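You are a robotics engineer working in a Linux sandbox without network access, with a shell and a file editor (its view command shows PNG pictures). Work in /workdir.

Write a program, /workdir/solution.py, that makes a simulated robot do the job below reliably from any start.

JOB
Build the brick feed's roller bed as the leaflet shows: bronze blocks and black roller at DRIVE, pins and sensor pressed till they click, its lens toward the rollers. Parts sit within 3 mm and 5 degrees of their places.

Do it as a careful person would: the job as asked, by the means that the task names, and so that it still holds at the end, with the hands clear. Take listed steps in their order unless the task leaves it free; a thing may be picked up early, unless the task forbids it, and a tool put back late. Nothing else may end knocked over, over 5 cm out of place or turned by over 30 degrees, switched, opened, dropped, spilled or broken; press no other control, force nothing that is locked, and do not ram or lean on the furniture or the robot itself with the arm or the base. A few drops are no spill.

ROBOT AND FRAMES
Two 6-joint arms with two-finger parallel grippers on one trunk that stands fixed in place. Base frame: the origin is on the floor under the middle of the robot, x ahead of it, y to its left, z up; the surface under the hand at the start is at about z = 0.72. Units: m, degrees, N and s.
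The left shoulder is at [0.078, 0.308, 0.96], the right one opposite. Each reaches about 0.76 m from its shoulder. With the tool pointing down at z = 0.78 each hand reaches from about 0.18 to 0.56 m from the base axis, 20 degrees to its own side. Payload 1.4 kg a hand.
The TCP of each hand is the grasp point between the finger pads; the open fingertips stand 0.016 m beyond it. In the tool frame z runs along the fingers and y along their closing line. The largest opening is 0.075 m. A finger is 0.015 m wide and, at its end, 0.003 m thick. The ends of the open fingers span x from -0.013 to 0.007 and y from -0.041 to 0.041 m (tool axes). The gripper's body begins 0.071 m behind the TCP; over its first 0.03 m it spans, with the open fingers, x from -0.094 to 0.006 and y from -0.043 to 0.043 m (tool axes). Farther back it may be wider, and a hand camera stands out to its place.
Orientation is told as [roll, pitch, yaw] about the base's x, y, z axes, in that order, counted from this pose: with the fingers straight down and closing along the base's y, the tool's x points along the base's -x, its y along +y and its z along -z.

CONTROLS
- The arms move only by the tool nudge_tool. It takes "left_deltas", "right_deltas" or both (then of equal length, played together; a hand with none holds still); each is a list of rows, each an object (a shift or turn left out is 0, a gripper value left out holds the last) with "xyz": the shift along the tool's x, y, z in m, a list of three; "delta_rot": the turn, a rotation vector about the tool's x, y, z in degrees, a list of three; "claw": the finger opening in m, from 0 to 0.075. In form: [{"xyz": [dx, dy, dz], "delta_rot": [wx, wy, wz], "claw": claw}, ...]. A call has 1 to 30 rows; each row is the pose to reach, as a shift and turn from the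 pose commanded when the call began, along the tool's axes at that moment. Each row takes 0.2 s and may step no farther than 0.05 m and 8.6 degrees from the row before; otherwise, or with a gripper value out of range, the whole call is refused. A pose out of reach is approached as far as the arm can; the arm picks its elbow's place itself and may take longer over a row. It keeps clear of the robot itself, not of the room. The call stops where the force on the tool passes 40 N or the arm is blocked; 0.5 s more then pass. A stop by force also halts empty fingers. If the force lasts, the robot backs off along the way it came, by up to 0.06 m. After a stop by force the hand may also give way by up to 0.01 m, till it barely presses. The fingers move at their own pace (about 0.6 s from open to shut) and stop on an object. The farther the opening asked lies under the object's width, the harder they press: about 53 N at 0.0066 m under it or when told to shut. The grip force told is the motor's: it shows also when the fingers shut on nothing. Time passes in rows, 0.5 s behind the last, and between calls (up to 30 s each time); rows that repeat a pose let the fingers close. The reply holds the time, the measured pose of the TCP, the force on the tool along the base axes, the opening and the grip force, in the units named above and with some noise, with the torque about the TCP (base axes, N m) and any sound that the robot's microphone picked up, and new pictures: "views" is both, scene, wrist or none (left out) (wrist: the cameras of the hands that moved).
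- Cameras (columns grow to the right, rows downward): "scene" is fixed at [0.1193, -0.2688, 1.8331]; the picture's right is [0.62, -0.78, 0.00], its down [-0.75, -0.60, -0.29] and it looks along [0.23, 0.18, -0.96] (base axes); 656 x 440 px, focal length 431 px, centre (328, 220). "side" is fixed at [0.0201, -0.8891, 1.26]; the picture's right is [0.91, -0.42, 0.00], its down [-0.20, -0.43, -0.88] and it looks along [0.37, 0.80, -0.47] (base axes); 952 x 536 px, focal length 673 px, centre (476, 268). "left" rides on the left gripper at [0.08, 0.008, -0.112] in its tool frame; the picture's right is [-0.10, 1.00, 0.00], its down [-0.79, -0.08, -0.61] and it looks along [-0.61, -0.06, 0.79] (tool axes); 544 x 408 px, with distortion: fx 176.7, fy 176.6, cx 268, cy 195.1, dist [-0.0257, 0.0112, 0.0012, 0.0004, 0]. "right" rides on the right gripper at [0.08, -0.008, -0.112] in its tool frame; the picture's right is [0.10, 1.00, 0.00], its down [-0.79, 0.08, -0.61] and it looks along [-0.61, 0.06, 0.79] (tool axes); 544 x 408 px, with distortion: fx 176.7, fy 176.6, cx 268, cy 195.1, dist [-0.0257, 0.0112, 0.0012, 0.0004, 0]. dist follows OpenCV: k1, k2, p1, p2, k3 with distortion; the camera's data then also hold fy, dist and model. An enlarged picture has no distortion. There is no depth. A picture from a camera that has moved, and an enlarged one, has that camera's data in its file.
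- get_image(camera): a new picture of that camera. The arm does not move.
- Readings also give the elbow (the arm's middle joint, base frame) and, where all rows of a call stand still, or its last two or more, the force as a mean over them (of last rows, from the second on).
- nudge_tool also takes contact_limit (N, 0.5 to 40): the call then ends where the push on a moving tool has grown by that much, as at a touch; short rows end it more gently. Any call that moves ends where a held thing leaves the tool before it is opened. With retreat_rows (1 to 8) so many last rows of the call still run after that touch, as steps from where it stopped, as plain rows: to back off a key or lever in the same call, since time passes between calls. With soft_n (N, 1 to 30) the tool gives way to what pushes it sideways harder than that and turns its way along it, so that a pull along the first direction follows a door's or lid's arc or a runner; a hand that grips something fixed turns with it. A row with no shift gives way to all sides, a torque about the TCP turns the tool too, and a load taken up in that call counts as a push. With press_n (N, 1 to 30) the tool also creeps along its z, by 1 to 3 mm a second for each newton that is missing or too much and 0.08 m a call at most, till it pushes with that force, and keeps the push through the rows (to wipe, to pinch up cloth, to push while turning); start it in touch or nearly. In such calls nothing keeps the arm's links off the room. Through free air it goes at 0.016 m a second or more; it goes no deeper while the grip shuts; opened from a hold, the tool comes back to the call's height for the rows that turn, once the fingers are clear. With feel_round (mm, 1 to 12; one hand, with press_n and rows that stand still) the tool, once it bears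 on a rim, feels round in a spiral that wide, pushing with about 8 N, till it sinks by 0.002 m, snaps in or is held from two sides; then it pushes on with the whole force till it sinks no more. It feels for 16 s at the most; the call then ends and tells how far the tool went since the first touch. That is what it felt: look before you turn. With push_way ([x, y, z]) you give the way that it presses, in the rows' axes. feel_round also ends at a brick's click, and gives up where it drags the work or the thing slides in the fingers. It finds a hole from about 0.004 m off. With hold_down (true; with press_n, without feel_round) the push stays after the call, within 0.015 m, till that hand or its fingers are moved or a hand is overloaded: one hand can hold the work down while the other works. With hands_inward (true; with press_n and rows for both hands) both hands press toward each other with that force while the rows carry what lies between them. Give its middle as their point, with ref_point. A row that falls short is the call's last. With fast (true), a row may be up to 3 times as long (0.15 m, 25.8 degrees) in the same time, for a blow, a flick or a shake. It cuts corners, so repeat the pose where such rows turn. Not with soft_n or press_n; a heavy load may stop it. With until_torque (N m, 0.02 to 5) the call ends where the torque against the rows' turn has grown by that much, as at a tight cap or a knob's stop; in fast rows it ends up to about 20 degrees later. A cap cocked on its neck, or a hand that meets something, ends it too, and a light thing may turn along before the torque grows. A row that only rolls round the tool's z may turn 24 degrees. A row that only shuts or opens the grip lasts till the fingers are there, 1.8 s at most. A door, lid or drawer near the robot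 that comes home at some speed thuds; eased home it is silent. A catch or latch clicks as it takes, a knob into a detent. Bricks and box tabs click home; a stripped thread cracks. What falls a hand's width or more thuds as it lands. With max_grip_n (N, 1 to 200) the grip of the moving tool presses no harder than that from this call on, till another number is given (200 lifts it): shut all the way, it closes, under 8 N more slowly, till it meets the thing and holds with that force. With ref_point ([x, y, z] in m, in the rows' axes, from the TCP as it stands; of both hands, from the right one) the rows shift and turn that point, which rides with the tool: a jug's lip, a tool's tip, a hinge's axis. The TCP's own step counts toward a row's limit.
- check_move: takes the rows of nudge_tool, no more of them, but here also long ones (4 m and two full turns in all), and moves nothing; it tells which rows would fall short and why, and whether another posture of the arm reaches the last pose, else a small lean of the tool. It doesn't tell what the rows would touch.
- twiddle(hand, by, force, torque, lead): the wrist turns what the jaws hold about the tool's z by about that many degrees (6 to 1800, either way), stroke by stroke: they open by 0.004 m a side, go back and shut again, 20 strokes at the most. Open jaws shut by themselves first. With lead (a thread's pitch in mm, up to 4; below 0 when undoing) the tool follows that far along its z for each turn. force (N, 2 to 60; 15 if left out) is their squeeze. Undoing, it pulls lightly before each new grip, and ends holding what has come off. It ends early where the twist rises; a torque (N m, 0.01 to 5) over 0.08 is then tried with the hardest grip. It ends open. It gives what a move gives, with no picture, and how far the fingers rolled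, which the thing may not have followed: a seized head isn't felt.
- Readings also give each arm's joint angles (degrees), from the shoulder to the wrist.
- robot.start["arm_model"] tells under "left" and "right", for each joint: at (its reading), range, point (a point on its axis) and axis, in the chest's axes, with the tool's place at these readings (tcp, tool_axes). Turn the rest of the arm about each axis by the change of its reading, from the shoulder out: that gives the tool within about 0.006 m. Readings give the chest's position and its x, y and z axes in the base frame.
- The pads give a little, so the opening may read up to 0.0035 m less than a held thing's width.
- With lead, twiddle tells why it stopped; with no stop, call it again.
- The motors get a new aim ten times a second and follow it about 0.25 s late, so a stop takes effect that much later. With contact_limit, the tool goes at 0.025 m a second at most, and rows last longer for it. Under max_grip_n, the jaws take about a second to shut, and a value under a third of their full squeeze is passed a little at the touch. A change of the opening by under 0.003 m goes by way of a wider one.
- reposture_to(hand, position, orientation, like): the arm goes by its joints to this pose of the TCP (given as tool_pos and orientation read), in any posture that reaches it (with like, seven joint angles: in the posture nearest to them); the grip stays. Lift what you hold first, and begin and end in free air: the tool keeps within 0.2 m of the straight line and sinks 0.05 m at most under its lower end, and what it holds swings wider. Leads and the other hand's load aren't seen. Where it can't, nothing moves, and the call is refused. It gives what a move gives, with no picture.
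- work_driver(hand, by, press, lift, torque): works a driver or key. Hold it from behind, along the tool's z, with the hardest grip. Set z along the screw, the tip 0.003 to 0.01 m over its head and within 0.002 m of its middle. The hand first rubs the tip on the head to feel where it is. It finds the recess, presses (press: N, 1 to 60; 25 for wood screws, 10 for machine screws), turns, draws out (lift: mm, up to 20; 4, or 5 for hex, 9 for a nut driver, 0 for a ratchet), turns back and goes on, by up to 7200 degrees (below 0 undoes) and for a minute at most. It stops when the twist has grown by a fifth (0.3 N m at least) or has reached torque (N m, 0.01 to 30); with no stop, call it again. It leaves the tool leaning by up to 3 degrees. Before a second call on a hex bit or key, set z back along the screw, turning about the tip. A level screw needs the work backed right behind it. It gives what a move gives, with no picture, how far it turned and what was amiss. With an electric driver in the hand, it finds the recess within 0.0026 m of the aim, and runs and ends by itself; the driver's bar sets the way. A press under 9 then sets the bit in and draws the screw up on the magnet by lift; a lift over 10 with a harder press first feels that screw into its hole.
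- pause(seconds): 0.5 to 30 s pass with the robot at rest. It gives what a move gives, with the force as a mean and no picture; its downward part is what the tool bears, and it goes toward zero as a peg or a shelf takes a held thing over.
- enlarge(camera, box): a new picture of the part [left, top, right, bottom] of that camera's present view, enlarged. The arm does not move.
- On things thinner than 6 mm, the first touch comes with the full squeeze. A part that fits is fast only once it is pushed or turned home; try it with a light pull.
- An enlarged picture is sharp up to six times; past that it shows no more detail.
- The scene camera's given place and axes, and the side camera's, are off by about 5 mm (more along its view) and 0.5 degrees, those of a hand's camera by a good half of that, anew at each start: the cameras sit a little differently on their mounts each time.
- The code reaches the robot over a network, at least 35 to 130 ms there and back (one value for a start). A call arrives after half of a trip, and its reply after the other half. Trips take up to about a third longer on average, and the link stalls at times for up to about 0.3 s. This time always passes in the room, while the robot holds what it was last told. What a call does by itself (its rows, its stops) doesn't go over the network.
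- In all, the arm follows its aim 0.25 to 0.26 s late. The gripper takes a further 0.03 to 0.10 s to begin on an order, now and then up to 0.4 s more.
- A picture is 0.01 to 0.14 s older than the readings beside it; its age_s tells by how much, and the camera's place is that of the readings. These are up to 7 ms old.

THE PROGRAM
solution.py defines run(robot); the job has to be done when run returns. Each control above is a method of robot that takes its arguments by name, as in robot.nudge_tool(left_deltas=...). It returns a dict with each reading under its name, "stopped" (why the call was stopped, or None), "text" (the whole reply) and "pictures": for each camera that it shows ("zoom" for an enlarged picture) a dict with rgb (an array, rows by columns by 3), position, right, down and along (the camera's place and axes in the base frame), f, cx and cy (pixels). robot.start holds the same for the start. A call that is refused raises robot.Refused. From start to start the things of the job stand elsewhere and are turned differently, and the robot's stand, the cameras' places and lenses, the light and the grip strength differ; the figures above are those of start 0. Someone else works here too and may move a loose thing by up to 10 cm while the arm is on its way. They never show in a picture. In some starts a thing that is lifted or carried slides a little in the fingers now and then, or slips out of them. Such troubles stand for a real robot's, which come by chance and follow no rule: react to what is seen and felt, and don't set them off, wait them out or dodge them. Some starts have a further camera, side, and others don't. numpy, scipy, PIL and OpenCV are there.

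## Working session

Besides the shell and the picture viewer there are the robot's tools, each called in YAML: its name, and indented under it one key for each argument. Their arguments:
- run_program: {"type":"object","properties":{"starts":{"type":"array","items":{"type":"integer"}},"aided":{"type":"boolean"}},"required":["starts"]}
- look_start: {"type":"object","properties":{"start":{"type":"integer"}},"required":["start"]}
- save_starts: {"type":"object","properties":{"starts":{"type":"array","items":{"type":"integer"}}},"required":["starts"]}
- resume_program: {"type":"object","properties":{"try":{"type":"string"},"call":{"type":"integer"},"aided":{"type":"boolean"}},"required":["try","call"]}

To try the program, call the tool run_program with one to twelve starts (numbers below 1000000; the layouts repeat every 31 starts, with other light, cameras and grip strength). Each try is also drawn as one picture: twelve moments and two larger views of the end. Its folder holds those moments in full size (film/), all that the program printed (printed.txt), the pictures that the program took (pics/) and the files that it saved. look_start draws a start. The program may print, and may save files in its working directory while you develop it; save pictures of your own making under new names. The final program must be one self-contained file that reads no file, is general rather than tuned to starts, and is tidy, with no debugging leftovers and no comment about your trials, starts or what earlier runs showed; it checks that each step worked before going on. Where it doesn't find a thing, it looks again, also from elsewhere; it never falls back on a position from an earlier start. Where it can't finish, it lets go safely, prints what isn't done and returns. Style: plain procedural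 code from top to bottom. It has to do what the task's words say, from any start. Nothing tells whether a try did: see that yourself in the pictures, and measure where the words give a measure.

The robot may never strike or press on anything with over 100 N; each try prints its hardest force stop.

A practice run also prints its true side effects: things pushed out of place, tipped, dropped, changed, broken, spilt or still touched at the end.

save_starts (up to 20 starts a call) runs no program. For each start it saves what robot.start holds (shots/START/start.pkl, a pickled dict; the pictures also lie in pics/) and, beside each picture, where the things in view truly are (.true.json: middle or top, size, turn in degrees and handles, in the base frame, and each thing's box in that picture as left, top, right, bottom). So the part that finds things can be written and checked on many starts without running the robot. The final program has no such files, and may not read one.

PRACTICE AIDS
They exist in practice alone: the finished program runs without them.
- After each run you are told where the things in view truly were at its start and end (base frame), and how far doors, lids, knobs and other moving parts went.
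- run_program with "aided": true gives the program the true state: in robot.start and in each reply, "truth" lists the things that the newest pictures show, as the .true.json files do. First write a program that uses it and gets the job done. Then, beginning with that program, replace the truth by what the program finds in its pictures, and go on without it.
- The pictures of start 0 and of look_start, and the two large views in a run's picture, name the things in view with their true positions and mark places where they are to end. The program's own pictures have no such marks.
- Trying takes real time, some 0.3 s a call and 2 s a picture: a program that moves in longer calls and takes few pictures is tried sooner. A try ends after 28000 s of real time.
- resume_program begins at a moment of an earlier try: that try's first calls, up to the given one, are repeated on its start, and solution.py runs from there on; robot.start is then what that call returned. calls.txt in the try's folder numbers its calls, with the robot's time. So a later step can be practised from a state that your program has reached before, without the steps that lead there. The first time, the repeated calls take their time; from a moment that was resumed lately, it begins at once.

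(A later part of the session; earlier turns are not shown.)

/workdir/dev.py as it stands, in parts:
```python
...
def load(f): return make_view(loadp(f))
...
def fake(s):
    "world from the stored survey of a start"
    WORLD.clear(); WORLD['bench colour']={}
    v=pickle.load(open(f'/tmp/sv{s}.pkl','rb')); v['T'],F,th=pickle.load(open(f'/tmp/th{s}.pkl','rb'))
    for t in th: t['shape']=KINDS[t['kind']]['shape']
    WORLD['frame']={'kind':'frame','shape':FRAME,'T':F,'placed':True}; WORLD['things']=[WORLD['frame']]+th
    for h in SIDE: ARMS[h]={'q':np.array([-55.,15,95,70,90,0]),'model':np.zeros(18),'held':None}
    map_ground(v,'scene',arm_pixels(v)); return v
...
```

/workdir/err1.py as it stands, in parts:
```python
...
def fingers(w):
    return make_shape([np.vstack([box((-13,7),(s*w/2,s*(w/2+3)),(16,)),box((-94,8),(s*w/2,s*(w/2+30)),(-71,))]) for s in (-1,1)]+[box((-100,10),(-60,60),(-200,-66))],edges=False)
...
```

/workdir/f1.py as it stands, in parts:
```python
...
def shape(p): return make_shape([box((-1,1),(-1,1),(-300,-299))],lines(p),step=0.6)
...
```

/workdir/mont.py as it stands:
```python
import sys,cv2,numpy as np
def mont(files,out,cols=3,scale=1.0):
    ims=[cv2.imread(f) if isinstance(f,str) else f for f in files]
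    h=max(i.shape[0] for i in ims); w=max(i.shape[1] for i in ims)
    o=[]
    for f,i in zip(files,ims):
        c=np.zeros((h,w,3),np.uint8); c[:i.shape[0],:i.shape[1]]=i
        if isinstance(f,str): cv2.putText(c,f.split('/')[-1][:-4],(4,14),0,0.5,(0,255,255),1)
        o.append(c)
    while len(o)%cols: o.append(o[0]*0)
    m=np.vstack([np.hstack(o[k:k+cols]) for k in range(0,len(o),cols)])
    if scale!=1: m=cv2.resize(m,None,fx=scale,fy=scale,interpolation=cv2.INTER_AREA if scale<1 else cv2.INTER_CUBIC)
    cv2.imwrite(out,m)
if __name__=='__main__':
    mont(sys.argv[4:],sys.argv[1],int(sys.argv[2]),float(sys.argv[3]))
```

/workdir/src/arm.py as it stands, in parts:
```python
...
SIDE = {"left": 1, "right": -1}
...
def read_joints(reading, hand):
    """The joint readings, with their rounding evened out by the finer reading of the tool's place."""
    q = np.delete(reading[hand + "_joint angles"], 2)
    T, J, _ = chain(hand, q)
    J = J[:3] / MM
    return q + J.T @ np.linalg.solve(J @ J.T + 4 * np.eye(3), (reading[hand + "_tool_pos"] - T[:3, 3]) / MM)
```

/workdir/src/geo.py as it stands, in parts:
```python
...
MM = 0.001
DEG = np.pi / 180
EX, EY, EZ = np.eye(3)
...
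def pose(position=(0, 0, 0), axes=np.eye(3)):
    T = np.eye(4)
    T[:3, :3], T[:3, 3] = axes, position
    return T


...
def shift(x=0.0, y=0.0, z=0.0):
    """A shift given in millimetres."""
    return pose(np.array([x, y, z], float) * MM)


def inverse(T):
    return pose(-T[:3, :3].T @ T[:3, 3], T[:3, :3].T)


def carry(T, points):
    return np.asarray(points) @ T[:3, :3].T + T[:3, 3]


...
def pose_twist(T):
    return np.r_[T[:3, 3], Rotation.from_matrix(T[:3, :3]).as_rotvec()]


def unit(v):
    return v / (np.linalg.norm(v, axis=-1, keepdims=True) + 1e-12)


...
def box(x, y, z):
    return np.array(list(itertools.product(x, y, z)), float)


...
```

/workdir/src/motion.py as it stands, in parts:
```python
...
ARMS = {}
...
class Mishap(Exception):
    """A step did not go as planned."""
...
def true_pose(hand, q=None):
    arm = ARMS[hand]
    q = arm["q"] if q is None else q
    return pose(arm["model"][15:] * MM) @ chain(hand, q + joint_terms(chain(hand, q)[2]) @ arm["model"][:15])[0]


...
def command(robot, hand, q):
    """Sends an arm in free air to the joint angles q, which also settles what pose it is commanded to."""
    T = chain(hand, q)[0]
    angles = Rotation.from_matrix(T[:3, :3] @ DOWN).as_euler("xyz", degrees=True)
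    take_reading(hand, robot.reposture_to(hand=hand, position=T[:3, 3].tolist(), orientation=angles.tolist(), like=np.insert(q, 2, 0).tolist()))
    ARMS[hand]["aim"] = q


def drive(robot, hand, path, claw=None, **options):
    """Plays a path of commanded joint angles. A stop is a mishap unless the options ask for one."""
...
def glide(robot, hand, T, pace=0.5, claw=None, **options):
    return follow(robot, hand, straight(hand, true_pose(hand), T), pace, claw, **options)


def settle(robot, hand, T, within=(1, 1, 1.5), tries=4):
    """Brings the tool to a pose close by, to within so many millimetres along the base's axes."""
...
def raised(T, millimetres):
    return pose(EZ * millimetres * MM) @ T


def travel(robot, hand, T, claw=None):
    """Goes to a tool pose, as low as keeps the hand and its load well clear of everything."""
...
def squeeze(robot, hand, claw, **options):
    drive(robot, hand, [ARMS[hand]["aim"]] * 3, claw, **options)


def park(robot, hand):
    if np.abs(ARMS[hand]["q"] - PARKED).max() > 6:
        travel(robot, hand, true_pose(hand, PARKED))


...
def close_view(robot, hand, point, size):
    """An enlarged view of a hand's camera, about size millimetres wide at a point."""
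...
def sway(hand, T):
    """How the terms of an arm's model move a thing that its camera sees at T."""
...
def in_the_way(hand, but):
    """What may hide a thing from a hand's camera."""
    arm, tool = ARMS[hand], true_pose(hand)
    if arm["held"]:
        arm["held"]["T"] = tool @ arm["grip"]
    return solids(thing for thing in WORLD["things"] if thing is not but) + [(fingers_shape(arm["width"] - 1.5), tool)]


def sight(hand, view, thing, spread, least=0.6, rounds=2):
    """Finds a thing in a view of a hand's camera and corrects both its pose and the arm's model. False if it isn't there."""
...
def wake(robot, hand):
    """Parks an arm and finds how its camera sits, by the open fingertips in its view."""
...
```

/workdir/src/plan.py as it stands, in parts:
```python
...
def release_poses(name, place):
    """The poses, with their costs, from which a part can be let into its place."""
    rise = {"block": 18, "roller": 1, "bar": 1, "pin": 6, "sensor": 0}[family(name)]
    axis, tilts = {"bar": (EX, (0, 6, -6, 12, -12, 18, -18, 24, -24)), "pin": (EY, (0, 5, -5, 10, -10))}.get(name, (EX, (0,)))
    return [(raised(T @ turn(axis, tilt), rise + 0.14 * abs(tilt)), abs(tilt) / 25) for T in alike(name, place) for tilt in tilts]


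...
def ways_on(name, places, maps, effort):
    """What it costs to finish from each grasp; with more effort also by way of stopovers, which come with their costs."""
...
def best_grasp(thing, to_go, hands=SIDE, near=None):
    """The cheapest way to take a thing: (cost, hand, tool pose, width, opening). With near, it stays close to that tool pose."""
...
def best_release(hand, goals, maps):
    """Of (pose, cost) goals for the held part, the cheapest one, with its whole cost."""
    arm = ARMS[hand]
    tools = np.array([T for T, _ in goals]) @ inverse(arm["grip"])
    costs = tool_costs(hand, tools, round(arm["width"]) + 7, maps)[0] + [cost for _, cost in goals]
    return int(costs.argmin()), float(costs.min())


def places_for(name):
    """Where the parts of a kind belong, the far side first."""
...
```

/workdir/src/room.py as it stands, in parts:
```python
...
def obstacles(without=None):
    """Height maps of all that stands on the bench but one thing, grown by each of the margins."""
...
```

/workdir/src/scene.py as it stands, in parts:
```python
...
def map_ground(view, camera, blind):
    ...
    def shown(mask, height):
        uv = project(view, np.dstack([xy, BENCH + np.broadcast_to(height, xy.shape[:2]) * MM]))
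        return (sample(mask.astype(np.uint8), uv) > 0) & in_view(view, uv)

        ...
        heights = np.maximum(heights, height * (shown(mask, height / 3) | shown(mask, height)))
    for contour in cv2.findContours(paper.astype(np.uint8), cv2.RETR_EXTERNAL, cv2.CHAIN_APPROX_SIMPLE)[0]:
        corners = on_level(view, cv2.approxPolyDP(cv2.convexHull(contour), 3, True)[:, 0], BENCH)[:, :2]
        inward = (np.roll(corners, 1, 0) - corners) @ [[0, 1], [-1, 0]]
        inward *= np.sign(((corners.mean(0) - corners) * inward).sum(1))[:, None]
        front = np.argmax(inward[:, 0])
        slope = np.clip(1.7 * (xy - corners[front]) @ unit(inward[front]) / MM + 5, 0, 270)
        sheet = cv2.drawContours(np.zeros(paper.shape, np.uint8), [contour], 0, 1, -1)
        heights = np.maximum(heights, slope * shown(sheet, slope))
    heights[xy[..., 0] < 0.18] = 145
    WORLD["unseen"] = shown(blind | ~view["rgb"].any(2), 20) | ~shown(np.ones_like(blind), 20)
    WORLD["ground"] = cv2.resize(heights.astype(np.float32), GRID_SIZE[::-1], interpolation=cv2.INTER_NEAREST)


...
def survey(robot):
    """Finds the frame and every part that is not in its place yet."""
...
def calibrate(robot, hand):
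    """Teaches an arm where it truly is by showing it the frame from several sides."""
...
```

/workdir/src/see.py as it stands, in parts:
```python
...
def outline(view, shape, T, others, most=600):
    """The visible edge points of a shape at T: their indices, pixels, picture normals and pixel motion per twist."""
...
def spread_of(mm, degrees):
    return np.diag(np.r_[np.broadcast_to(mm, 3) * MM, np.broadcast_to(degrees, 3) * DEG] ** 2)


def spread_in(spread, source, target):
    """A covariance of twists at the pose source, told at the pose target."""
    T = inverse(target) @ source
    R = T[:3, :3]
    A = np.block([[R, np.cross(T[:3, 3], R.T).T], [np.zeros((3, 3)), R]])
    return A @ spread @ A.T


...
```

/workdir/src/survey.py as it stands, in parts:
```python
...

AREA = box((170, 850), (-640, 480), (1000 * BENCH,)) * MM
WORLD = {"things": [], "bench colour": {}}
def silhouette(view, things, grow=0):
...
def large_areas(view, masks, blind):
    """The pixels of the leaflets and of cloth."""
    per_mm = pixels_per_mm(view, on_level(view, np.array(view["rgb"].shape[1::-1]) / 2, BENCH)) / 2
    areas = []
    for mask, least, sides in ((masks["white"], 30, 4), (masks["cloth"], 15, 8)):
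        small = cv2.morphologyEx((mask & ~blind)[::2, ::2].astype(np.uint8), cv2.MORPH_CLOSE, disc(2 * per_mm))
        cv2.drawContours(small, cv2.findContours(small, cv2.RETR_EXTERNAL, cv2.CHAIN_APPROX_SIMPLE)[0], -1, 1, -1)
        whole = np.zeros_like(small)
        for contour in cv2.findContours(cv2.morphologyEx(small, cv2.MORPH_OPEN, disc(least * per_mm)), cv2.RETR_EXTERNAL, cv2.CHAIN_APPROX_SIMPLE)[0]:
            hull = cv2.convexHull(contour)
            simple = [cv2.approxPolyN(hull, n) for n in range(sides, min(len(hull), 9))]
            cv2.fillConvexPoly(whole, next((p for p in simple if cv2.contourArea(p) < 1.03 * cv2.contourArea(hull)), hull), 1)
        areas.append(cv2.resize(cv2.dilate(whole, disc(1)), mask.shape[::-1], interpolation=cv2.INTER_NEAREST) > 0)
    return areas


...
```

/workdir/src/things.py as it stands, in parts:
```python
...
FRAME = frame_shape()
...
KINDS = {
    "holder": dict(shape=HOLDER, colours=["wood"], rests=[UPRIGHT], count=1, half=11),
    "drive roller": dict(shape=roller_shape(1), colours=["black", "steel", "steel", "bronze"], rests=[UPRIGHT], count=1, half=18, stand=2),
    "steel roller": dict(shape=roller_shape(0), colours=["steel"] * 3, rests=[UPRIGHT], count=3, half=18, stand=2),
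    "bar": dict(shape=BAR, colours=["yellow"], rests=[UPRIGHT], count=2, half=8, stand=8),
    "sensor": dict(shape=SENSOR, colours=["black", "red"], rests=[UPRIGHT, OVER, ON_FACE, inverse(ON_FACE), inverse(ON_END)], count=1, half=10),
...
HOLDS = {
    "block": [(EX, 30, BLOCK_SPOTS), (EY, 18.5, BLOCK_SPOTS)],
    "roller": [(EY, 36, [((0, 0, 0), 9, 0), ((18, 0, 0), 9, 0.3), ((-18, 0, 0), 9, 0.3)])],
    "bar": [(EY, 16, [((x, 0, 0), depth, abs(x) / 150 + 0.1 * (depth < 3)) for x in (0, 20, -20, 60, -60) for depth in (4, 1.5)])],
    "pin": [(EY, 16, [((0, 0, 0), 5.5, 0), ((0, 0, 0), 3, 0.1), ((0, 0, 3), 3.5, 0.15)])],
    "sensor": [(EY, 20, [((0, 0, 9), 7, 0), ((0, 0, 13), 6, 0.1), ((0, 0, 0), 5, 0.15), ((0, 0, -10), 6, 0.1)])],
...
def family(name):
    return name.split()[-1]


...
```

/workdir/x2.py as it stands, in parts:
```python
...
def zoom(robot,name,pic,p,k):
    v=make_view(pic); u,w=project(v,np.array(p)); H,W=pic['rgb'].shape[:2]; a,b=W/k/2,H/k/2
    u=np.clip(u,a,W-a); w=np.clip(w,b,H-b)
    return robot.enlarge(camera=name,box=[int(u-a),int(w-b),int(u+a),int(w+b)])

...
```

View /workdir/pics/a.png

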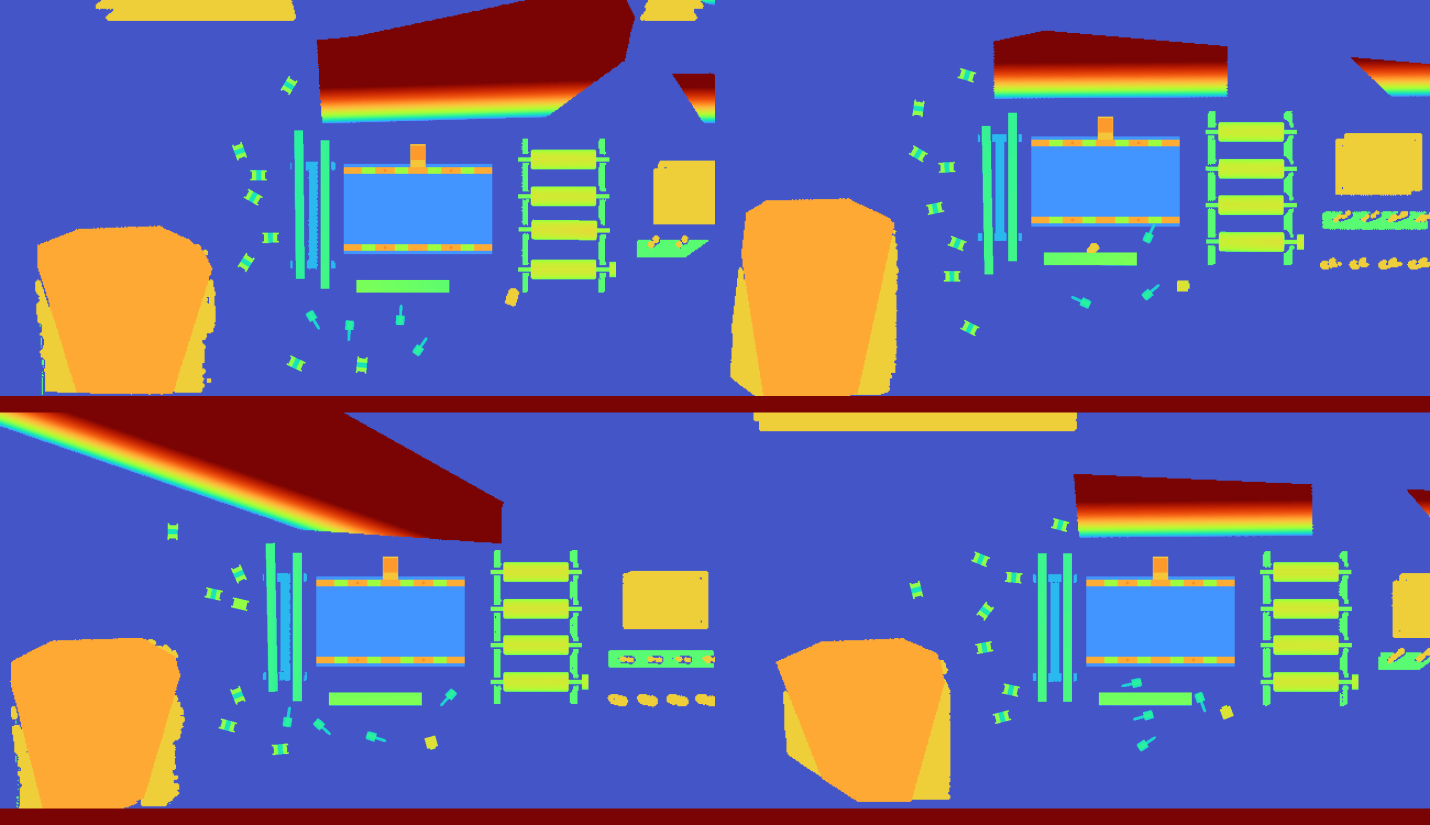

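```bash
cd /workdir; python - <<'E'
s=open('src/survey.py').read()
s=s.replace("AREA = box((170, 850)","AREA = box((170, 835)")
s=s.replace('''    areas = []
    for mask, least, sides in ((masks["white"], 30, 4)''','''    areas, inside = [], silhouette(view, [({"pieces": [AREA]}, np.eye(4))])
    for mask, least, sides in ((masks["white"] & inside, 30, 4)''')
open('src/survey.py','w').write(s)
s=open('src/scene.py').read()
s=s.replace("heights = np.maximum(heights, slope * shown(sheet, slope))","heights = np.maximum(heights, slope * np.maximum.accumulate(shown(sheet, slope), 0))")
open('src/scene.py','w').write(s)
E
export OMP_NUM_THREADS=1; python t.py 8 0
cat > t3.py <<'E'
exec(open('dev.py').read())
def lean(T): return '%d/%d'%(np.degrees(np.arccos(-T[2,2]))*np.sign(-T[2,0]+1e-6),np.degrees(np.arcsin(T[2,1])))
for s in map(int,sys.argv[1:]):
    fake(s); print('start',s,WORLD['frame']['T'][:2,3])
    for name in ['bronze block','nylon block','drive roller','steel roller','bar','pin','sensor']:
        places=places_for(name); out=[]; t0=time.time()
        while places:
            mine=[t for t in WORLD['things'] if t['kind']==name and not t.get('placed')]
            if not mine: out.append('missing'); break
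            maps=obstacles()
            for effort in (0,1,2):
                to_go,poses,onward=ways_on(name,places,maps,effort)
                plans=[best_grasp(t,to_go) for t in mine]; k=int(np.argmin([p[0] for p in plans]))
                if plans[k][0]<(1.5,4,9)[effort]: break
            c,h,tool,w,o=plans[k]; t=mine[k]
            r=np.linalg.norm(t['T'][:2,3]-(0.06,0.3*SIDE[h]))
            ARMS[h].update(grip=inverse(tool)@t['T'],width=w)
            cs=[best_release(h,release_poses(name,p),maps)[1] for p in places]; j=int(np.argmin(cs))
            out.append('%.1f%s%d(%s)'%(c,h[0],effort,lean(tool)) if np.isfinite(c) else 'NO(%.2f,%.2f)'%tuple(t['T'][:2,3]))
            t['T']=places.pop(j); t['placed']=True
        print('  ',name,'%.0fs'%(time.time()-t0),' '.join(out))
E
python t3.py 5 0 2 > /tmp/a.txt 2>&1 & python t3.py 9 16 6; wait; cat /tmp/a.txt
```

```text
8 3.9 9.4 s 20 h140 d120 s130 s124 s120 b138 b137 s128 p135 p132 p123 p122 b128 b118 n135 n133 n132 n132 n130 n128
     [  0   1   0   0   0 -99   0   1   6   1   0   0   1   0] [0, 90, 90, 89, 89] [19, 7, 7, 7, 7]
0 2.7 17.6 s 19 h118 d125 s122 s99 s85 b138 b125 p129 p125 p119 p114 b127 b126 n133 n132 n131 n127 n126 n126
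     [1 1 0 0 1 1 1 2 6 5 1 1 2 1] [90, 88, 90, 90] [7, 7, 7, 7]
start 9 [ 0.52 -0.01]
   bronze block 2s 0.0l0(0/0) 0.2l0(25/0)
   nylon block 6s 0.0l0(0/0) 0.0l0(9/0) 0.1l0(24/0) 0.2l0(34/0) 0.3l0(45/0) 0.6l0(56/0)
   drive roller 1s 0.1r0(25/0)
   steel roller 4s 0.0r0(9/0) 0.0r0(14/0) 0.1r0(26/10)
   bar 4s 0.3l0(4/0) 1.8l1(4/0)
   pin 27s 0.3l0(-34/0) 0.3l0(35/0) 1.3l1(4/0) NO(0.41,0.00)
   sensor 0s 0.4l0(45/0)
start 16 [ 0.52 -0.21]
   bronze block 1s 0.0r0(0/0) 0.1r0(20/0)
   nylon block 29s 0.1r0(35/0) 0.2r0(35/0) 0.3r0(49/1) 1.0l1(9/0) 1.1l1(30/0) 1.9r1(50/0)
   drive roller 1s 0.0r0(5/0)
   steel roller 3s 0.0r0(0/0) 0.0r0(5/0) 0.1r0(22/9)
   bar 4s 0.3r0(9/0) 0.8r0(14/0)
   pin 40s 0.3l0(35/0) 2.0r1(9/-9) NO(0.38,-0.28) NO(0.41,-0.17)
   sensor 4s 1.1r1(5/0)
start 6 [ 0.57 -0.06]
   bronze block 11s 0.0l0(10/0) 1.3l1(-20/0)
   nylon block 21s 0.1l0(24/0) 0.1l0(35/0) 0.3l0(50/0) 0.4l0(50/0) 1.2l1(20/0) 1.2l1(20/0)
   drive roller 1s 0.1r0(35/0)
   steel roller 3s 0.0r0(14/0) 0.1r0(22/9) 0.9r0(22/19)
   bar 4s 1.2l0(30/2) 3.6l1(1/1)
   pin 33s 0.3l0(34/0) 1.5r1(29/0) 2.3r1(50/0) NO(0.42,0.08)
   sensor 0s 0.3r0(45/0)
start 5 [ 0.57 -0.16]
   bronze block 2s 0.0r0(1/1) 0.3r0(40/0)
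   nylon block 15s 0.1r0(30/1) 0.2r0(36/1) 0.3r0(40/0) 0.5r0(55/0) 0.9r0(46/-2) 1.4l1(55/0)
   drive roller 1s 0.0r0(20/0)
   steel roller 3s 0.0r0(9/0) 0.1r0(18/10) 0.2r0(27/19)
   bar 5s 0.4r0(25/0) 1.9r1(40/0)
   pin 14s 0.3r0(34/0) 0.6r0(-20/0) 1.1l0(-25/0) 2.9r1(11/9)
   sensor 1s 0.1r0(40/0)
start 0 [ 0.52 -0.16]
   bronze block 1s 0.0r0(-9/0) 0.5r0(-30/0)
   nylon block 38s 0.1l0(29/0) 0.1r0(25/0) 0.2l0(44/0) 1.0l0(54/0) 1.2l1(30/0) NO(0.74,0.07)
   drive roller 1s 0.0r0(9/0)
   steel roller 4s 0.0r0(0/0) 0.0r0(-1/0) 0.1r0(11/-10)
   bar 3s 0.5r0(19/1) 1.2r0(29/1)
   pin 27s 0.3l0(-25/0) 0.6l0(-18/0) 1.3r1(0/0) 1.4r1(-14/0)
   sensor 0s missing
start 2 [ 0.57 -0.06]
   bronze block 1s 0.0l0(10/0) 0.3l0(45/0)
   nylon block 21s 0.1l0(24/0) 0.1l0(34/0) 0.3l0(49/0) 0.5l0(51/0) 1.2l1(20/0) 1.3l1(30/1)
   drive roller 1s 0.1r0(35/0)
   steel roller 6s 0.0r0(14/0) 0.1r0(22/-10) 1.2r1(-19/-19)
   bar 4s 1.1l0(9/0) 3.0l1(9/0)
   pin 16s 0.6r0(34/0) 1.5l0(20/0) 3.1l1(11/9) 3.1r1(24/0)
   sensor 5s 1.8r1(0/0)
```

```bash
cd /workdir; cat > src/job.py <<'E'


# ------------------------------------------------------------------ taking a part

LOOSE = {"block": 70, "pin": 70, "sensor": 80, "roller": 230, "bar": 230}
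GRIP = {"block": 40, "pin": 40, "sensor": 40, "roller": 50, "bar": 50}
ENTRY = {"block": 26, "roller": 14, "bar": 8, "pin": 20, "sensor": 11}


def backed_off(tool, millimetres):
    """The tool pose drawn back upward, between the planes of its fingers."""
    return pose(unit(EZ - tool[2, 1] * tool[:3, 1]) * millimetres * MM) @ tool


def lying_spread(thing, mm, degrees):
    """The covariance of a thing that lies on something."""
    reach = thing["shape"]["radius"] / MM
    return spread_in(spread_of((mm, mm, 0.7), (1, 1, min(degrees, 60 * mm / reach))), pose(thing["T"][:3, 3]), thing["T"])


def look_at(robot, hand, thing, mm=1.5):
    view = close_view(robot, hand, thing["T"][:3, 3], LOOSE[family(thing["kind"])] + 30)
    return sight(hand, view, thing, lying_spread(thing, mm, 2 * mm))


def look_in_hand(robot, hand, view=None, play=1.0):
    """Finds how the held part sits in the fingers."""
    arm, tool = ARMS[hand], true_pose(hand)
    thing, T = arm["held"], tool @ arm["grip"]
    view = view or close_view(robot, hand, carry(T, thing["shape"]["middle"]), LOOSE[family(thing["kind"])])
    spread = spread_in(spread_of(play * np.array([1.5, 0.5, 1.5]), play * np.array([1.5, 3, 1.5])), tool @ shift(z=10), T)
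    seen, _, share = locate(view, thing["shape"], T, spread, in_the_way(hand, thing), 3)
    if share > 0.6:
        arm["grip"], thing["T"] = inverse(tool) @ seen, seen
    return share > 0.6


def pick(robot, thing, to_go):
    _, hand, tool, width, opening = best_grasp(thing, to_go)
    arm = ARMS[hand]
    if not arm.get("calibrated"):
        calibrate(robot, hand)
    travel(robot, hand, backed_off(tool, 55), opening)
    if not look_at(robot, hand, thing, 2.5):
        raise Mishap("not there")
    _, hand, tool, width, opening = best_grasp(thing, to_go, [hand], tool)
    glide(robot, hand, backed_off(tool, 28), claw=opening)
    grasp = inverse(thing["T"]) @ tool
    if not look_at(robot, hand, thing):
        raise Mishap("not there")
    tool = thing["T"] @ grasp
    settle(robot, hand, backed_off(tool, 18), (1.2, 1.2, 4))
    glide(robot, hand, backed_off(tool, 1), 0.2)
    settle(robot, hand, tool, (1.5, 1.5, 1.5), 2)
    look_at(robot, hand, thing)
    note("grasp miss", inverse(thing["T"] @ grasp) @ true_pose(hand))
    squeeze(robot, hand, 0, max_grip_n=GRIP[family(thing["kind"])])
    if not width - 4.5 < arm["width"] < width + 5:
        raise Mishap("the fingers missed")
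    grip = inverse(true_pose(hand)) @ thing["T"]
    axis = max((sign * grip[:3, :3] @ a for a, w, _ in HOLDS[family(thing["kind"])] if w == width for sign in (1, -1)), key=lambda a: a[1])
    grip[:3, :3] = Rotation.align_vectors([EY], [axis])[0].as_matrix() @ grip[:3, :3]
    grip[1, 3] = 0
    arm.update(held=thing, grip=grip)
    glide(robot, hand, raised(true_pose(hand), 35))
    if not look_in_hand(robot, hand):
        raise Mishap("not in hand")
    return hand


def aim_at(robot, hand, T, height):
    """Looks at the frame and the held part, and brings the part over the pose T."""
    arm = ARMS[hand]
    view = close_view(robot, hand, raised(T, height / 2)[:3, 3], max(150, LOOSE[family(arm["held"]["kind"])]))
    if not sight(hand, view, WORLD["frame"], spread_of(0.05, 0.02), 0.5):
        raise Mishap("frame not seen")
    look_in_hand(robot, hand, view, 0.5)
    note("aim miss", inverse(raised(T, height)) @ true_pose(hand) @ arm["grip"], T)
E
cat > src/hooks.py <<'E'


# ---- development hooks (not part of the final program)
import time as _time, traceback as _tb, pickle as _pickle, os as _os
_LOG = open('log.txt', 'w', buffering=1); _N = {'call': 0, 'pic': 0, 't0': _time.time()}
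np.set_printoptions(suppress=True, linewidth=220, precision=1)
def _f(x):
    if isinstance(x, np.ndarray) and x.shape == (4, 4): return str(pose_twist(x) / np.r_[[MM] * 3, [DEG] * 3])
    return '%.2f' % x if isinstance(x, (float, np.floating)) else str(x)
def log(*a): print(_N['call'], *map(_f, a), file=_LOG)
def note(what, D, T=None):
    if T is not None: R = pose(axes=T[:3, :3]); D = R @ D @ inverse(R)
    log(what, D)
class _Proxy:
    def __init__(s, r): s.r = r; s.start = r.start; s.Refused = r.Refused
    def __getattr__(s, name):
        def call(**k):
            r = getattr(s.r, name)(**k); _N['call'] += 1
            if 'truth' in r: _N['truth'] = r['truth']
            if name != 'enlarge':
                h = k.get('hand') or ('left' if 'left_deltas' in k else 'right')
                o = {a: b for a, b in k.items() if 'deltas' not in a and a not in ('position', 'orientation', 'like', 'hand')}
                if o or r.get('stopped'):
                    log('  >', name, h[0], o, 'F', np.array(r[h + '_force']), 'w', 1000 * r[h + '_width'], 'g', r[h + '_grip_force'], 'STOP' if r['stopped'] else '',
                        ' | '.join(l for l in r['text'].split('\n') if not l.startswith(('left_', 'right_', 'chest', 'truth', '- ')))[:420])
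                _RAW.append((_N['call'], name, k, {a: b for a, b in r.items() if a not in ('pictures', 'truth')}, {g: (ARMS[g].get('aim'), ARMS[g]['droop'].copy()) for g in ARMS}))
            return r
        return call
_RAW = []
def _draw(view, shape, T, others, im, col):
    for u in outline(view, shape, T, others, 900)['uv']:
        x, y = np.round(u).astype(int); im[y, x] = col
_locate = locate
def locate(view, shape, T, spread, others=(), rounds=2):
    out = _locate(view, shape, T, spread, others, rounds)
    if view['rgb'].shape[:2] == (408, 544):
        name = next((k for k in KINDS if KINDS[k]['shape'] is shape), 'frame' if shape is FRAME else 'tips').split()[-1]
        im = (255 * (view['rgb'][:, :, ::-1] / 255.) ** 0.75).astype(np.uint8); _draw(view, shape, out[0], others, im, (255, 0, 255))
        _N['pic'] += 1; cv2.imwrite('o%04d_%d_%s.jpg' % (_N['call'], _N['pic'] % 10, name), im, [cv2.IMWRITE_JPEG_QUALITY, 93])
        R = pose(axes=T[:3, :3]); log('  see', name, out[2], R @ inverse(T) @ out[0] @ inverse(R))
        _SEEN.append((_N['call'], name, {k: v for k, v in view.items() if k not in ('memo', 'rgb')}, T, spread, [({k: s[k] for k in ('planes', 'first', 'middle', 'radius', 'pieces')}, t) for s, t in others if np.linalg.norm(t[:3, 3] - T[:3, 3]) < 0.22 + s['radius']], out))
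    return out
_SEEN = []
_run = run
def run(robot):
    try: _run(_Proxy(robot))
    except Exception: log(_tb.format_exc()); print('crash')
    log('end', _time.time() - _N['t0']); _pickle.dump((_RAW, _SEEN, WORLD.get('frame', {}).get('T')), open('raw.pkl', 'wb'))
E
cat > x3.py <<'E'
def let_go(robot,hand):
    arm=ARMS[hand]; thing=arm['held']; thing['T']=true_pose(hand)@arm['grip']
    squeeze(robot,hand,arm['width']+8,max_grip_n=200); arm['held']=None
    glide(robot,hand,backed_off(true_pose(hand),40)); command(robot,hand,arm['q']+arm['droop'])
def run(robot):
    for h in SIDE: wake(robot,h); log('mount',inverse(ARMS[h]['told mount'])@ARMS[h]['mount'])
    survey(robot); log([t['kind'] for t in WORLD['things']])
    n=0
    for name,count in (('bronze block',2),('nylon block',2)):
        places=places_for(name)
        for _ in range(count):
            mine=[t for t in WORLD['things'] if t['kind']==name and not t.get('placed')]
            to_go,_,_=ways_on(name,places,obstacles(),0)
            thing=min(mine,key=lambda t:best_grasp(t,to_go)[0])
            hand=pick(robot,thing,to_go); arm=ARMS[hand]; log('model',arm['model']*10,'droop',arm['droop']*10)
            goals=[(p,g) for p in range(len(places)) for g in release_poses(name,places[p])]
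            k,c=best_release(hand,[g for _,g in goals],obstacles(thing)); place=places.pop(goals[k][0]); T=raised(goals[k][1][0],-18)
            log('goal',c,inverse(WORLD['frame']['T'])@T)
            travel(robot,hand,raised(T,50)@inverse(arm['grip']))
            look_in_hand(robot,hand); aim_at(robot,hand,T,50)
            glide(robot,hand,raised(T,33)@inverse(arm['grip'])); aim_at(robot,hand,T,33)
            settle(robot,hand,raised(T,30)@inverse(arm['grip']),(0.7,1,2)); aim_at(robot,hand,T,30)
            way=(arm['read'][:3,:3].T@true_pose(hand)[:3,:3]@true_pose(hand)[:3,:3].T@-EZ); way=true_pose(hand)[:3,:3].T@-EZ
            if n%2==0:
                drive(robot,hand,[arm['aim']]*3,press_n=10,feel_round=3,push_way=way.tolist())
            else:
                drive(robot,hand,[arm['aim']]*10,press_n=5,push_way=way.tolist()); note('pressed',inverse(T)@true_pose(hand)@arm['grip'],T); aim_at(robot,hand,T,26)
                drive(robot,hand,[arm['aim']]*3,press_n=10,feel_round=3,push_way=way.tolist())
            note('felt',inverse(T)@true_pose(hand)@arm['grip'],T); aim_at(robot,hand,T,0); n+=1
            let_go(robot,hand); thing['T']=T; thing['placed']=True
            view=close_view(robot,hand,T[:3,3],120); sight(hand,view,WORLD['frame'],spread_of(.05,.02)); sight(hand,view,thing,spread_of((1,1,8),3)); note('seat',inverse(T)@thing['T'],T)
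    for h in SIDE: park(robot,h)
E
cat > b.sh <<'E'
#!/bin/sh
# b.sh [experiment.py] : development build
cd /workdir; cat src/geo.py src/see.py src/arm.py src/things.py src/survey.py src/room.py src/motion.py src/scene.py src/plan.py src/job.py $1 src/hooks.py > solution.py; python -m py_compile solution.py
E
chmod +x b.sh; ./b.sh x3.py
```

```text
(no output)
```

run_program:
  starts: [5]

```text
start 5: the program ran to its end; ended at 117 s after 58 calls; force stops 0; side effects: none; picture: runs/009_start5/film.png
truly, at the start (base frame, m): bronze bearing block middle [0.37, 0.114, 0.733], turned 22.0 degrees; bronze bearing block middle [0.363, 0.031, 0.733], turned -136.0 degrees; nylon bearing block middle [0.446, 0.146, 0.733], turned 26.0 degrees; nylon bearing block middle [0.497, 0.121, 0.733], turned 91.0 degrees; nylon bearing block middle [0.541, 0.154, 0.733], turned -93.0 degrees; nylon bearing block middle [0.601, 0.115, 0.733], turned -23.0 degrees; nylon bearing block middle [0.714, 0.228, 0.733], turned 130.0 degrees; nylon bearing block middle [0.553, 0.105, 0.733], turned -67.0 degrees; drive roller middle [0.46, -0.431, 0.74], turned 180.0 degrees; steel roller middle [0.527, -0.425, 0.74], turned 180.0 degrees; steel roller middle [0.593, -0.425, 0.74], turned 180.0 degrees; steel roller middle [0.66, -0.425, 0.74], turned 180.0 degrees; keeper bar middle [0.56, 0.055, 0.733], turned 0.0 degrees; keeper bar middle [0.541, 0.006, 0.733], turned -2.0 degrees; lock pin middle [0.352, -0.081, 0.728], turned -52.0 degrees; lock pin middle [0.342, -0.113, 0.728], turned 89.0 degrees
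truly, at the end (base frame, m): bronze bearing block middle [0.312, 0.177, 0.733], turned 38.0 degrees; bronze bearing block middle [0.503, -0.071, 0.78], turned -103.0 degrees; nylon bearing block middle [0.446, 0.146, 0.733], turned 26.0 degrees; nylon bearing block middle [0.497, 0.121, 0.733], turned 91.0 degrees; nylon bearing block middle [0.541, 0.154, 0.733], turned -93.0 degrees; nylon bearing block middle [0.601, 0.115, 0.733], turned -23.0 degrees; nylon bearing block middle [0.714, 0.228, 0.733], turned 130.0 degrees; nylon bearing block middle [0.553, 0.105, 0.733], turned -67.0 degrees; drive roller middle [0.46, -0.431, 0.74], turned 180.0 degrees; steel roller middle [0.527, -0.425, 0.74], turned 180.0 degrees; steel roller middle [0.593, -0.425, 0.74], turned 180.0 degrees; steel roller middle [0.66, -0.425, 0.74], turned 180.0 degrees; keeper bar middle [0.56, 0.055, 0.733], turned 0.0 degrees; keeper bar middle [0.541, 0.006, 0.733], turned -2.0 degrees; lock pin middle [0.352, -0.081, 0.728], turned -52.0 degrees; lock pin middle [0.342, -0.113, 0.728], turned 89.0 degrees
crash
```

```bash
cd /workdir/runs/009_start5; cut -c1-520 log.txt; ls *.jpg | tr '\n' ' '
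```

```text
2   > nudge_tool l {'views': 'wrist'} F [ 0.   1.  -1.3] w 75.10 g 0.10  time: 2.5 | left joints allow a turn about the tool's z of: [120.0, -120.0]
4 mount [ 2.4 -4.5 -1.7  0.3 -0.1  0.2]
6   > nudge_tool r {'views': 'wrist'} F [ 1.1 -0.1  0.9] w 74.90 g 0.00  time: 9.6 | right joints allow a turn about the tool's z of: [120.0, -120.0]
8 mount [ 0.4 -2.3 -1.9  0.1  0.1  0. ]
20 ['frame', 'holder', 'drive roller', 'steel roller', 'steel roller', 'steel roller', 'bar', 'bar', 'sensor', 'pin', 'pin', 'pin', 'pin', 'bronze block', 'bronze block', 'nylon block', 'nylon block', 'nylon block', 'nylon block', 'nylon block', 'nylon block']
36 grasp miss [0.4 0.3 0.7 0.  0.4 0.1]
37   > nudge_tool r {'max_grip_n': 40} F [0.  0.1 0.5] w 17.90 g 36.70  time: 71.2 | right joints allow a turn about the tool's z of: [110.0, -120.0]
39 model [ -1.8   0.9   6.9  13.   10.    3.8  -0.1   0.2   0.1   0.   -0.   -0.2  -0.2   0.1   0.2  52.4 -41.6   2.5] droop [ 0.4 -2.3 -1.9  2.1  0.9 -0.6]
39 goal 0.00 [-70.  90.  41.   0.   0.  90.]
42 aim miss [-5.7  1.7 -3.9 -0.5  0.8  0.4]
44 aim miss [-2.9 -1.5 -3.6 -0.5  0.5  0.1]
48 aim miss [-0.9 -0.7  2.2 -0.2  0.1  0. ]
49   > nudge_tool r {'press_n': 10, 'feel_round': 3, 'push_way': [-0.0051450534089648396, -0.004142534436462193, 0.9999781836789549]} F [-3.4 -3.2  7.5] w 17.90 g 36.50  time: 103.4 | right joints allow a turn about the tool's z of: [180.0, -60.0] | the right tool went since the first touch: [0.0004, 0.0003, 0.0004]
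49 felt [ 4.6  6.1 26.4  0.1 -3.  -0.8]
50 aim miss [ 5.7  3.4 27.3  0.1 -2.8 -1. ]
51   > nudge_tool r {'max_grip_n': 200} F [ 0.1 -1.2  3.5] w 26.00 g 0.10  time: 105.3 | right joints allow a turn about the tool's z of: [180.0, -60.0]
54 seat [0. 0. 0. 0. 0. 0.]
58 Traceback (most recent call last):
  File "solution.py", line 1358, in run
    try: _run(_Proxy(robot))
         ~~~~^^^^^^^^^^^^^^^
  File "solution.py", line 1295, in run
    hand=pick(robot,thing,to_go); arm=ARMS[hand]; log('model',arm['model']*10,'droop',arm['droop']*10)
  File "solution.py", line 1252, in pick
    raise Mishap("not there")
<run_path>.Mishap: not there

58 end 149.01ls: cannot access '*.jpg': No such file or directory
```

```bash
cd /workdir; python - <<'E'
exec(open('dev.py').read())
d='runs/009_start5/'
fs=sorted(glob.glob(d+'pics/*zoom.png')); print([(f[-12:-9],cv2.imread(f).shape[:2]) for f in fs[-18:]])
R,_,F=pickle.load(open(d+'raw.pkl','rb'))
for c,n,k,r,a in R:
    if 38<=c<=53: print(c,n,len(k.get('right_deltas',[])),r['time'],np.array(r['right_tool_pos'])*1000,read_joints(r,'right'),'aim before',a['right'][0],np.array(r['right_force']))
print([x[3]['text'] for x in R if x[0]==49][0])
mont(fs[-11:-2],'pics/a.png',3,0.8)
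E
```

```text
[('021', (440, 656)), ('022', (440, 656)), ('025', (410, 544)), ('028', (410, 544)), ('031', (410, 544)), ('034', (410, 544)), ('037', (410, 544)), ('039', (410, 544)), ('044', (410, 544)), ('047', (410, 544)), ('050', (410, 544)), ('051', (410, 544)), ('053', (410, 544)), ('058', (410, 544)), ('061', (410, 544)), ('065', (410, 544)), ('068', (410, 544)), ('070', (410, 544))]
38 nudge_tool 5 72.8 [357.7  38.  780.9] [47.8  59.09 61.59 57.79 88.7   3.5 ] aim before [47.87 62.58 63.14 52.71 88.66  3.64] [-1.4 -1.6 -1.6]
40 nudge_tool 18 78.1 [493.6 -65.  824. ] [ 32.48  63.81  42.48  72.17  89.1  -57.81] aim before [47.86 57.92 60.9  58.45 88.78  3.44] [ 0.5  0.3 -0.4]
43 nudge_tool 3 80.5 [496.7 -68.3 806.8] [ 31.99  64.22  45.58  68.37  89.1  -58.21] aim before [ 32.33  63.42  41.9   72.58  89.23 -57.89] [ 0.8  1.2 -1. ]
45 nudge_tool 2 82.0 [501.4 -65.1 809.8] [ 32.    64.38  44.52  68.04  89.1  -57.99] aim before [ 31.8   64.72  44.86  68.57  89.23 -58.31] [-2.3 -2.1 -1.5]
46 nudge_tool 2 83.0 [497.7 -67.  805.4] [ 31.98  64.44  45.43  68.01  88.9  -58.1 ] aim before [ 31.79  64.6   44.02  68.07  88.81 -58.03] [ 1.8  0.9 -2.5]
47 nudge_tool 2 84.1 [498.6 -67.7 809.1] [ 31.86  64.21  45.01  68.51  88.91 -58.2 ] aim before [ 31.74  63.76  45.26  68.53  88.66 -58.38] [-0.3 -0.7 -1.8]
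49 nudge_tool 3 103.4 [502.6 -60.8 803.6] [ 32.71  63.01  48.72  63.31  90.4  -56.6 ] aim before [ 31.73  63.48  44.26  68.61  88.97 -58.23] [-3.4 -3.2  7.5]
51 nudge_tool 3 105.3 [504.4 -57.6 791.6] [ 32.73  64.24  49.01  61.38  89.89 -56.5 ] aim before [ 31.73  63.48  44.26  68.61  88.97 -58.23] [ 0.1 -1.2  3.5]
52 nudge_tool 5 106.9 [503.5 -57.2 793.4] [ 33.21  62.68  51.83  59.14  91.2  -55.49] aim before [ 31.73  63.48  44.26  68.61  88.97 -58.23] [ 2.5 -1.1  0. ]
53 reposture_to 0 107.7 [501.1 -58.  808. ] [ 33.    62.39  48.89  63.39  90.3  -55.9 ] aim before [ 32.84  60.86  43.64  69.02  89.85 -56.21] [-2.5 -0.9  0.6]
time: 103.4
left_tool_pos: [0.1026, 0.5446, 0.9896]
left_orientation: [0.1, 0.3, 79.8]
left_force: [1.0, 0.3, -0.6]
left_mean force: [0.03, 0.04, 0.01]
left_ft_torque: [0.01, -0.01, 0.02]
left_width: 0.0751
left_grip_force: 0.0
left_joint angles: [-80.0, 4.6, 0.0, 97.7, 78.0, 90.1, -0.2]
left_elbow: [0.0681, 0.3407, 1.2226]
right_tool_pos: [0.5026, -0.0608, 0.8036]
right_orientation: [-4.4, -2.5, 89.3]
right_force: [-3.4, -3.2, 7.5]
right_mean force: [-1.12, -0.23, 7.01]
right_ft_torque: [0.09, 0.08, 0.03]
right_width: 0.0179
right_grip_force: 36.5
right_joint angles: [32.7, 63.0, 0.0, 48.7, 63.3, 90.4, -56.6]
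right_elbow: [0.2777, -0.1618, 1.0792]
right joints allow a turn about the tool's z of: [180.0, -60.0]
the right tool went since the first touch: [0.0004, 0.0003, 0.0004]
chest position: [-0.0001, 0.0002, 0.9602]
chest axes: [[1.0, 0.0, 0.0001], [0.0, 1.0, 0.0], [-0.0001, 0.0, 1.0]]
```

View /workdir/pics/a.png

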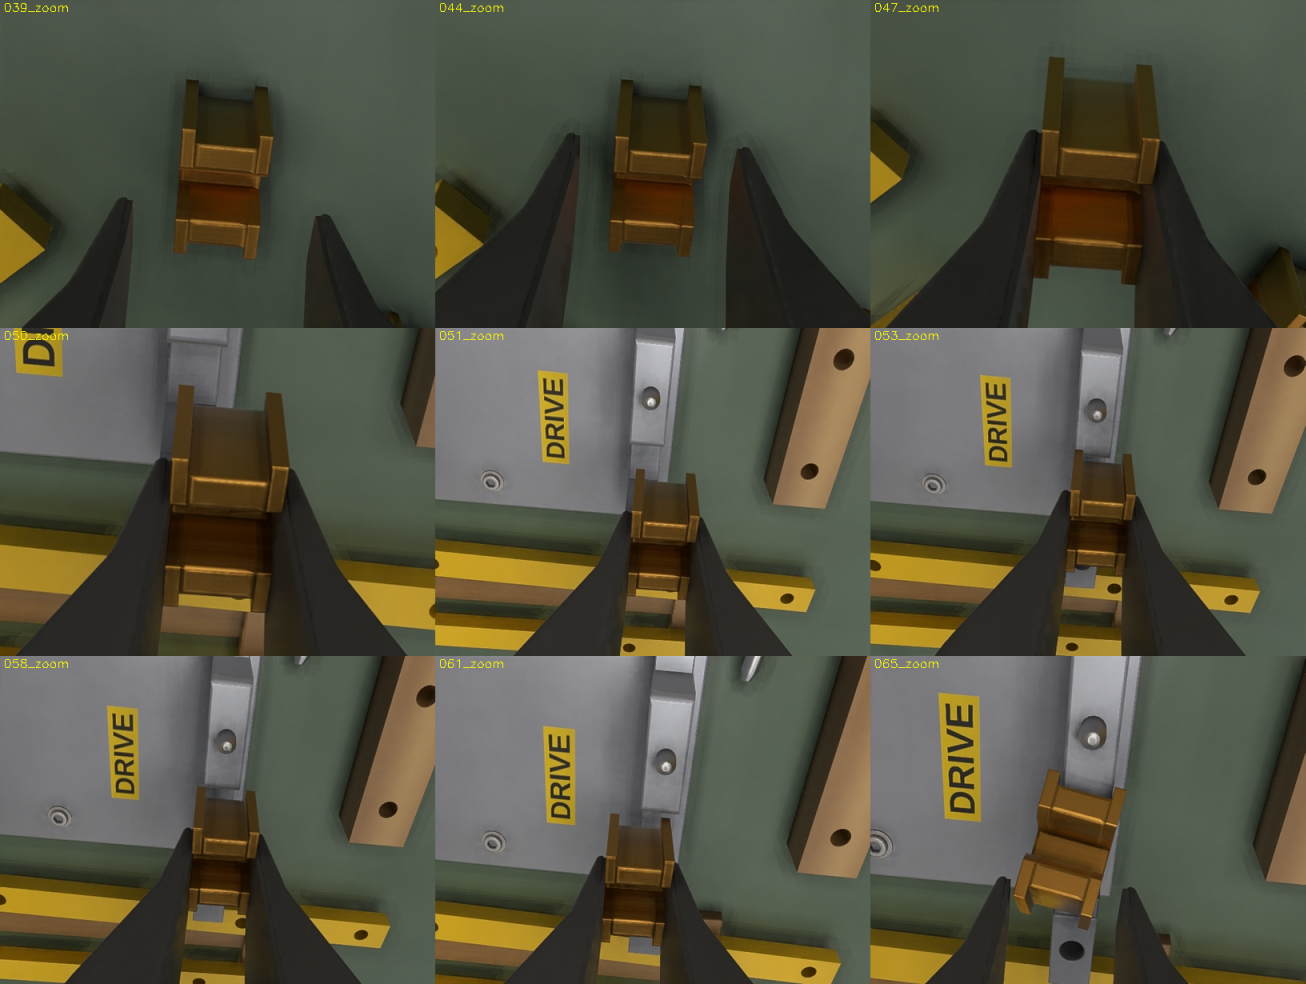

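```bash
cd /workdir; sed -i "s/if view\['rgb'\].shape\[:2\] == (408, 544):/if view['rgb'].shape[1] == 544 and 400 < view['rgb'].shape[0] < 415:/; s/' | '.join(l for l in r\['text'\].split('\\\\n') if not l.startswith(('left_', 'right_', 'chest', 'truth', '- ')))/' | '.join(l for l in r['text'].split('\\\\n') if not l.startswith(('left_', 'right_', 'chest', 'truth', '- ', 'time', 'left joints', 'right joints')))/" src/hooks.py; grep -n "startswith\|shape\[1\]" src/hooks.py | cut -c1-200
cat > x3.py <<'E'
def run(robot):
    for h in SIDE: wake(robot,h)
    survey(robot)
    name='bronze block'; places=places_for(name)
    mine=[t for t in WORLD['things'] if t['kind']==name]
    to_go,_,_=ways_on(name,places[:1],obstacles(),0)
    thing=min(mine,key=lambda t:t['T'][1,3])
    hand=pick(robot,thing,to_go); arm=ARMS[hand]
    goals=release_poses(name,places[0]); k,c=best_release(hand,goals,obstacles(thing)); T=raised(goals[k][0],-18)
    travel(robot,hand,raised(T,60)@inverse(arm['grip'])); look_in_hand(robot,hand); aim_at(robot,hand,T,60)
    D=[]
    for j,step,n,pics in ((0,0.12,8,1),(3,0.15,8,1),(4,0.15,8,1),(5,0.2,6,1),(1,0.25,7,0),(2,0.2,7,0)):
        for k,s in enumerate([1]*n+[-1]*(2*n)+[1]*n):
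            drive(robot,hand,[arm['aim']+np.eye(6)[j]*s*step]); e=None
            if pics and (k%2 or j==0):
                view=close_view(robot,hand,T[:3,3],170); H=sway(hand,WORLD['frame']['T'])
                seen,_,share=_locate(view,FRAME,WORLD['frame']['T'],H@arm['doubt']@H.T*2+spread_of(.3,.1),in_the_way(hand,WORLD['frame']),1)
                e=WORLD['frame']['T']@inverse(seen)@true_pose(hand)
            D.append((j,arm['aim'].copy(),arm['q'].copy(),true_pose(hand),e,_RAW[-1][3]))
    _pickle.dump((hand,D),open('steps.pkl','wb'))
E
./b.sh x3.py
```

```text
25:                        ' | '.join(l for l in r['text'].split('\n') if not l.startswith(('left_', 'right_', 'chest', 'truth', '- ', 'time', 'left joints', 'right joints')))[:420])
36:    if view['rgb'].shape[1] == 544 and 400 < view['rgb'].shape[0] < 415:
```

run_program:
  starts: [5]

```text
start 5: the program ran to its end; ended at 276 s after 297 calls; force stops 0; side effects: rb block2 is still touched; picture: runs/010_start5/film.png
truly, at the start (base frame, m): bronze bearing block middle [0.37, 0.114, 0.733], turned 22.0 degrees; bronze bearing block middle [0.363, 0.031, 0.733], turned -136.0 degrees; nylon bearing block middle [0.446, 0.146, 0.733], turned 26.0 degrees; nylon bearing block middle [0.497, 0.121, 0.733], turned 91.0 degrees; nylon bearing block middle [0.541, 0.154, 0.733], turned -93.0 degrees; nylon bearing block middle [0.601, 0.115, 0.733], turned -23.0 degrees; nylon bearing block middle [0.714, 0.228, 0.733], turned 130.0 degrees; nylon bearing block middle [0.553, 0.105, 0.733], turned -67.0 degrees; drive roller middle [0.46, -0.431, 0.74], turned 180.0 degrees; steel roller middle [0.527, -0.425, 0.74], turned 180.0 degrees; steel roller middle [0.593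, -0.425, 0.74], turned 180.0 degrees; steel roller middle [0.66, -0.425, 0.74], turned 180.0 degrees; keeper bar middle [0.56, 0.055, 0.733], turned 0.0 degrees; keeper bar middle [0.541, 0.006, 0.733], turned -2.0 degrees; lock pin middle [0.352, -0.081, 0.728], turned -52.0 degrees; lock pin middle [0.342, -0.113, 0.728], turned 89.0 degrees
truly, at the end (base frame, m): bronze bearing block middle [0.37, 0.114, 0.733], turned 22.0 degrees; bronze bearing block middle [0.632, -0.072, 0.807], turned 91.0 degrees; nylon bearing block middle [0.446, 0.146, 0.733], turned 26.0 degrees; nylon bearing block middle [0.497, 0.121, 0.733], turned 91.0 degrees; nylon bearing block middle [0.541, 0.154, 0.733], turned -93.0 degrees; nylon bearing block middle [0.601, 0.115, 0.733], turned -23.0 degrees; nylon bearing block middle [0.714, 0.228, 0.733], turned 130.0 degrees; nylon bearing block middle [0.553, 0.105, 0.733], turned -67.0 degrees; drive roller middle [0.46, -0.431, 0.74], turned 180.0 degrees; steel roller middle [0.527, -0.425, 0.74], turned 180.0 degrees; steel roller middle [0.593, -0.425, 0.74], turned 180.0 degrees; steel roller middle [0.66, -0.425, 0.74], turned 180.0 degrees; keeper bar middle [0.56, 0.055, 0.733], turned 0.0 degrees; keeper bar middle [0.541, 0.006, 0.733], turned -2.0 degrees; lock pin middle [0.352, -0.081, 0.728], turned -52.0 degrees; lock pin middle [0.342, -0.113, 0.728], turned 89.0 degrees
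```

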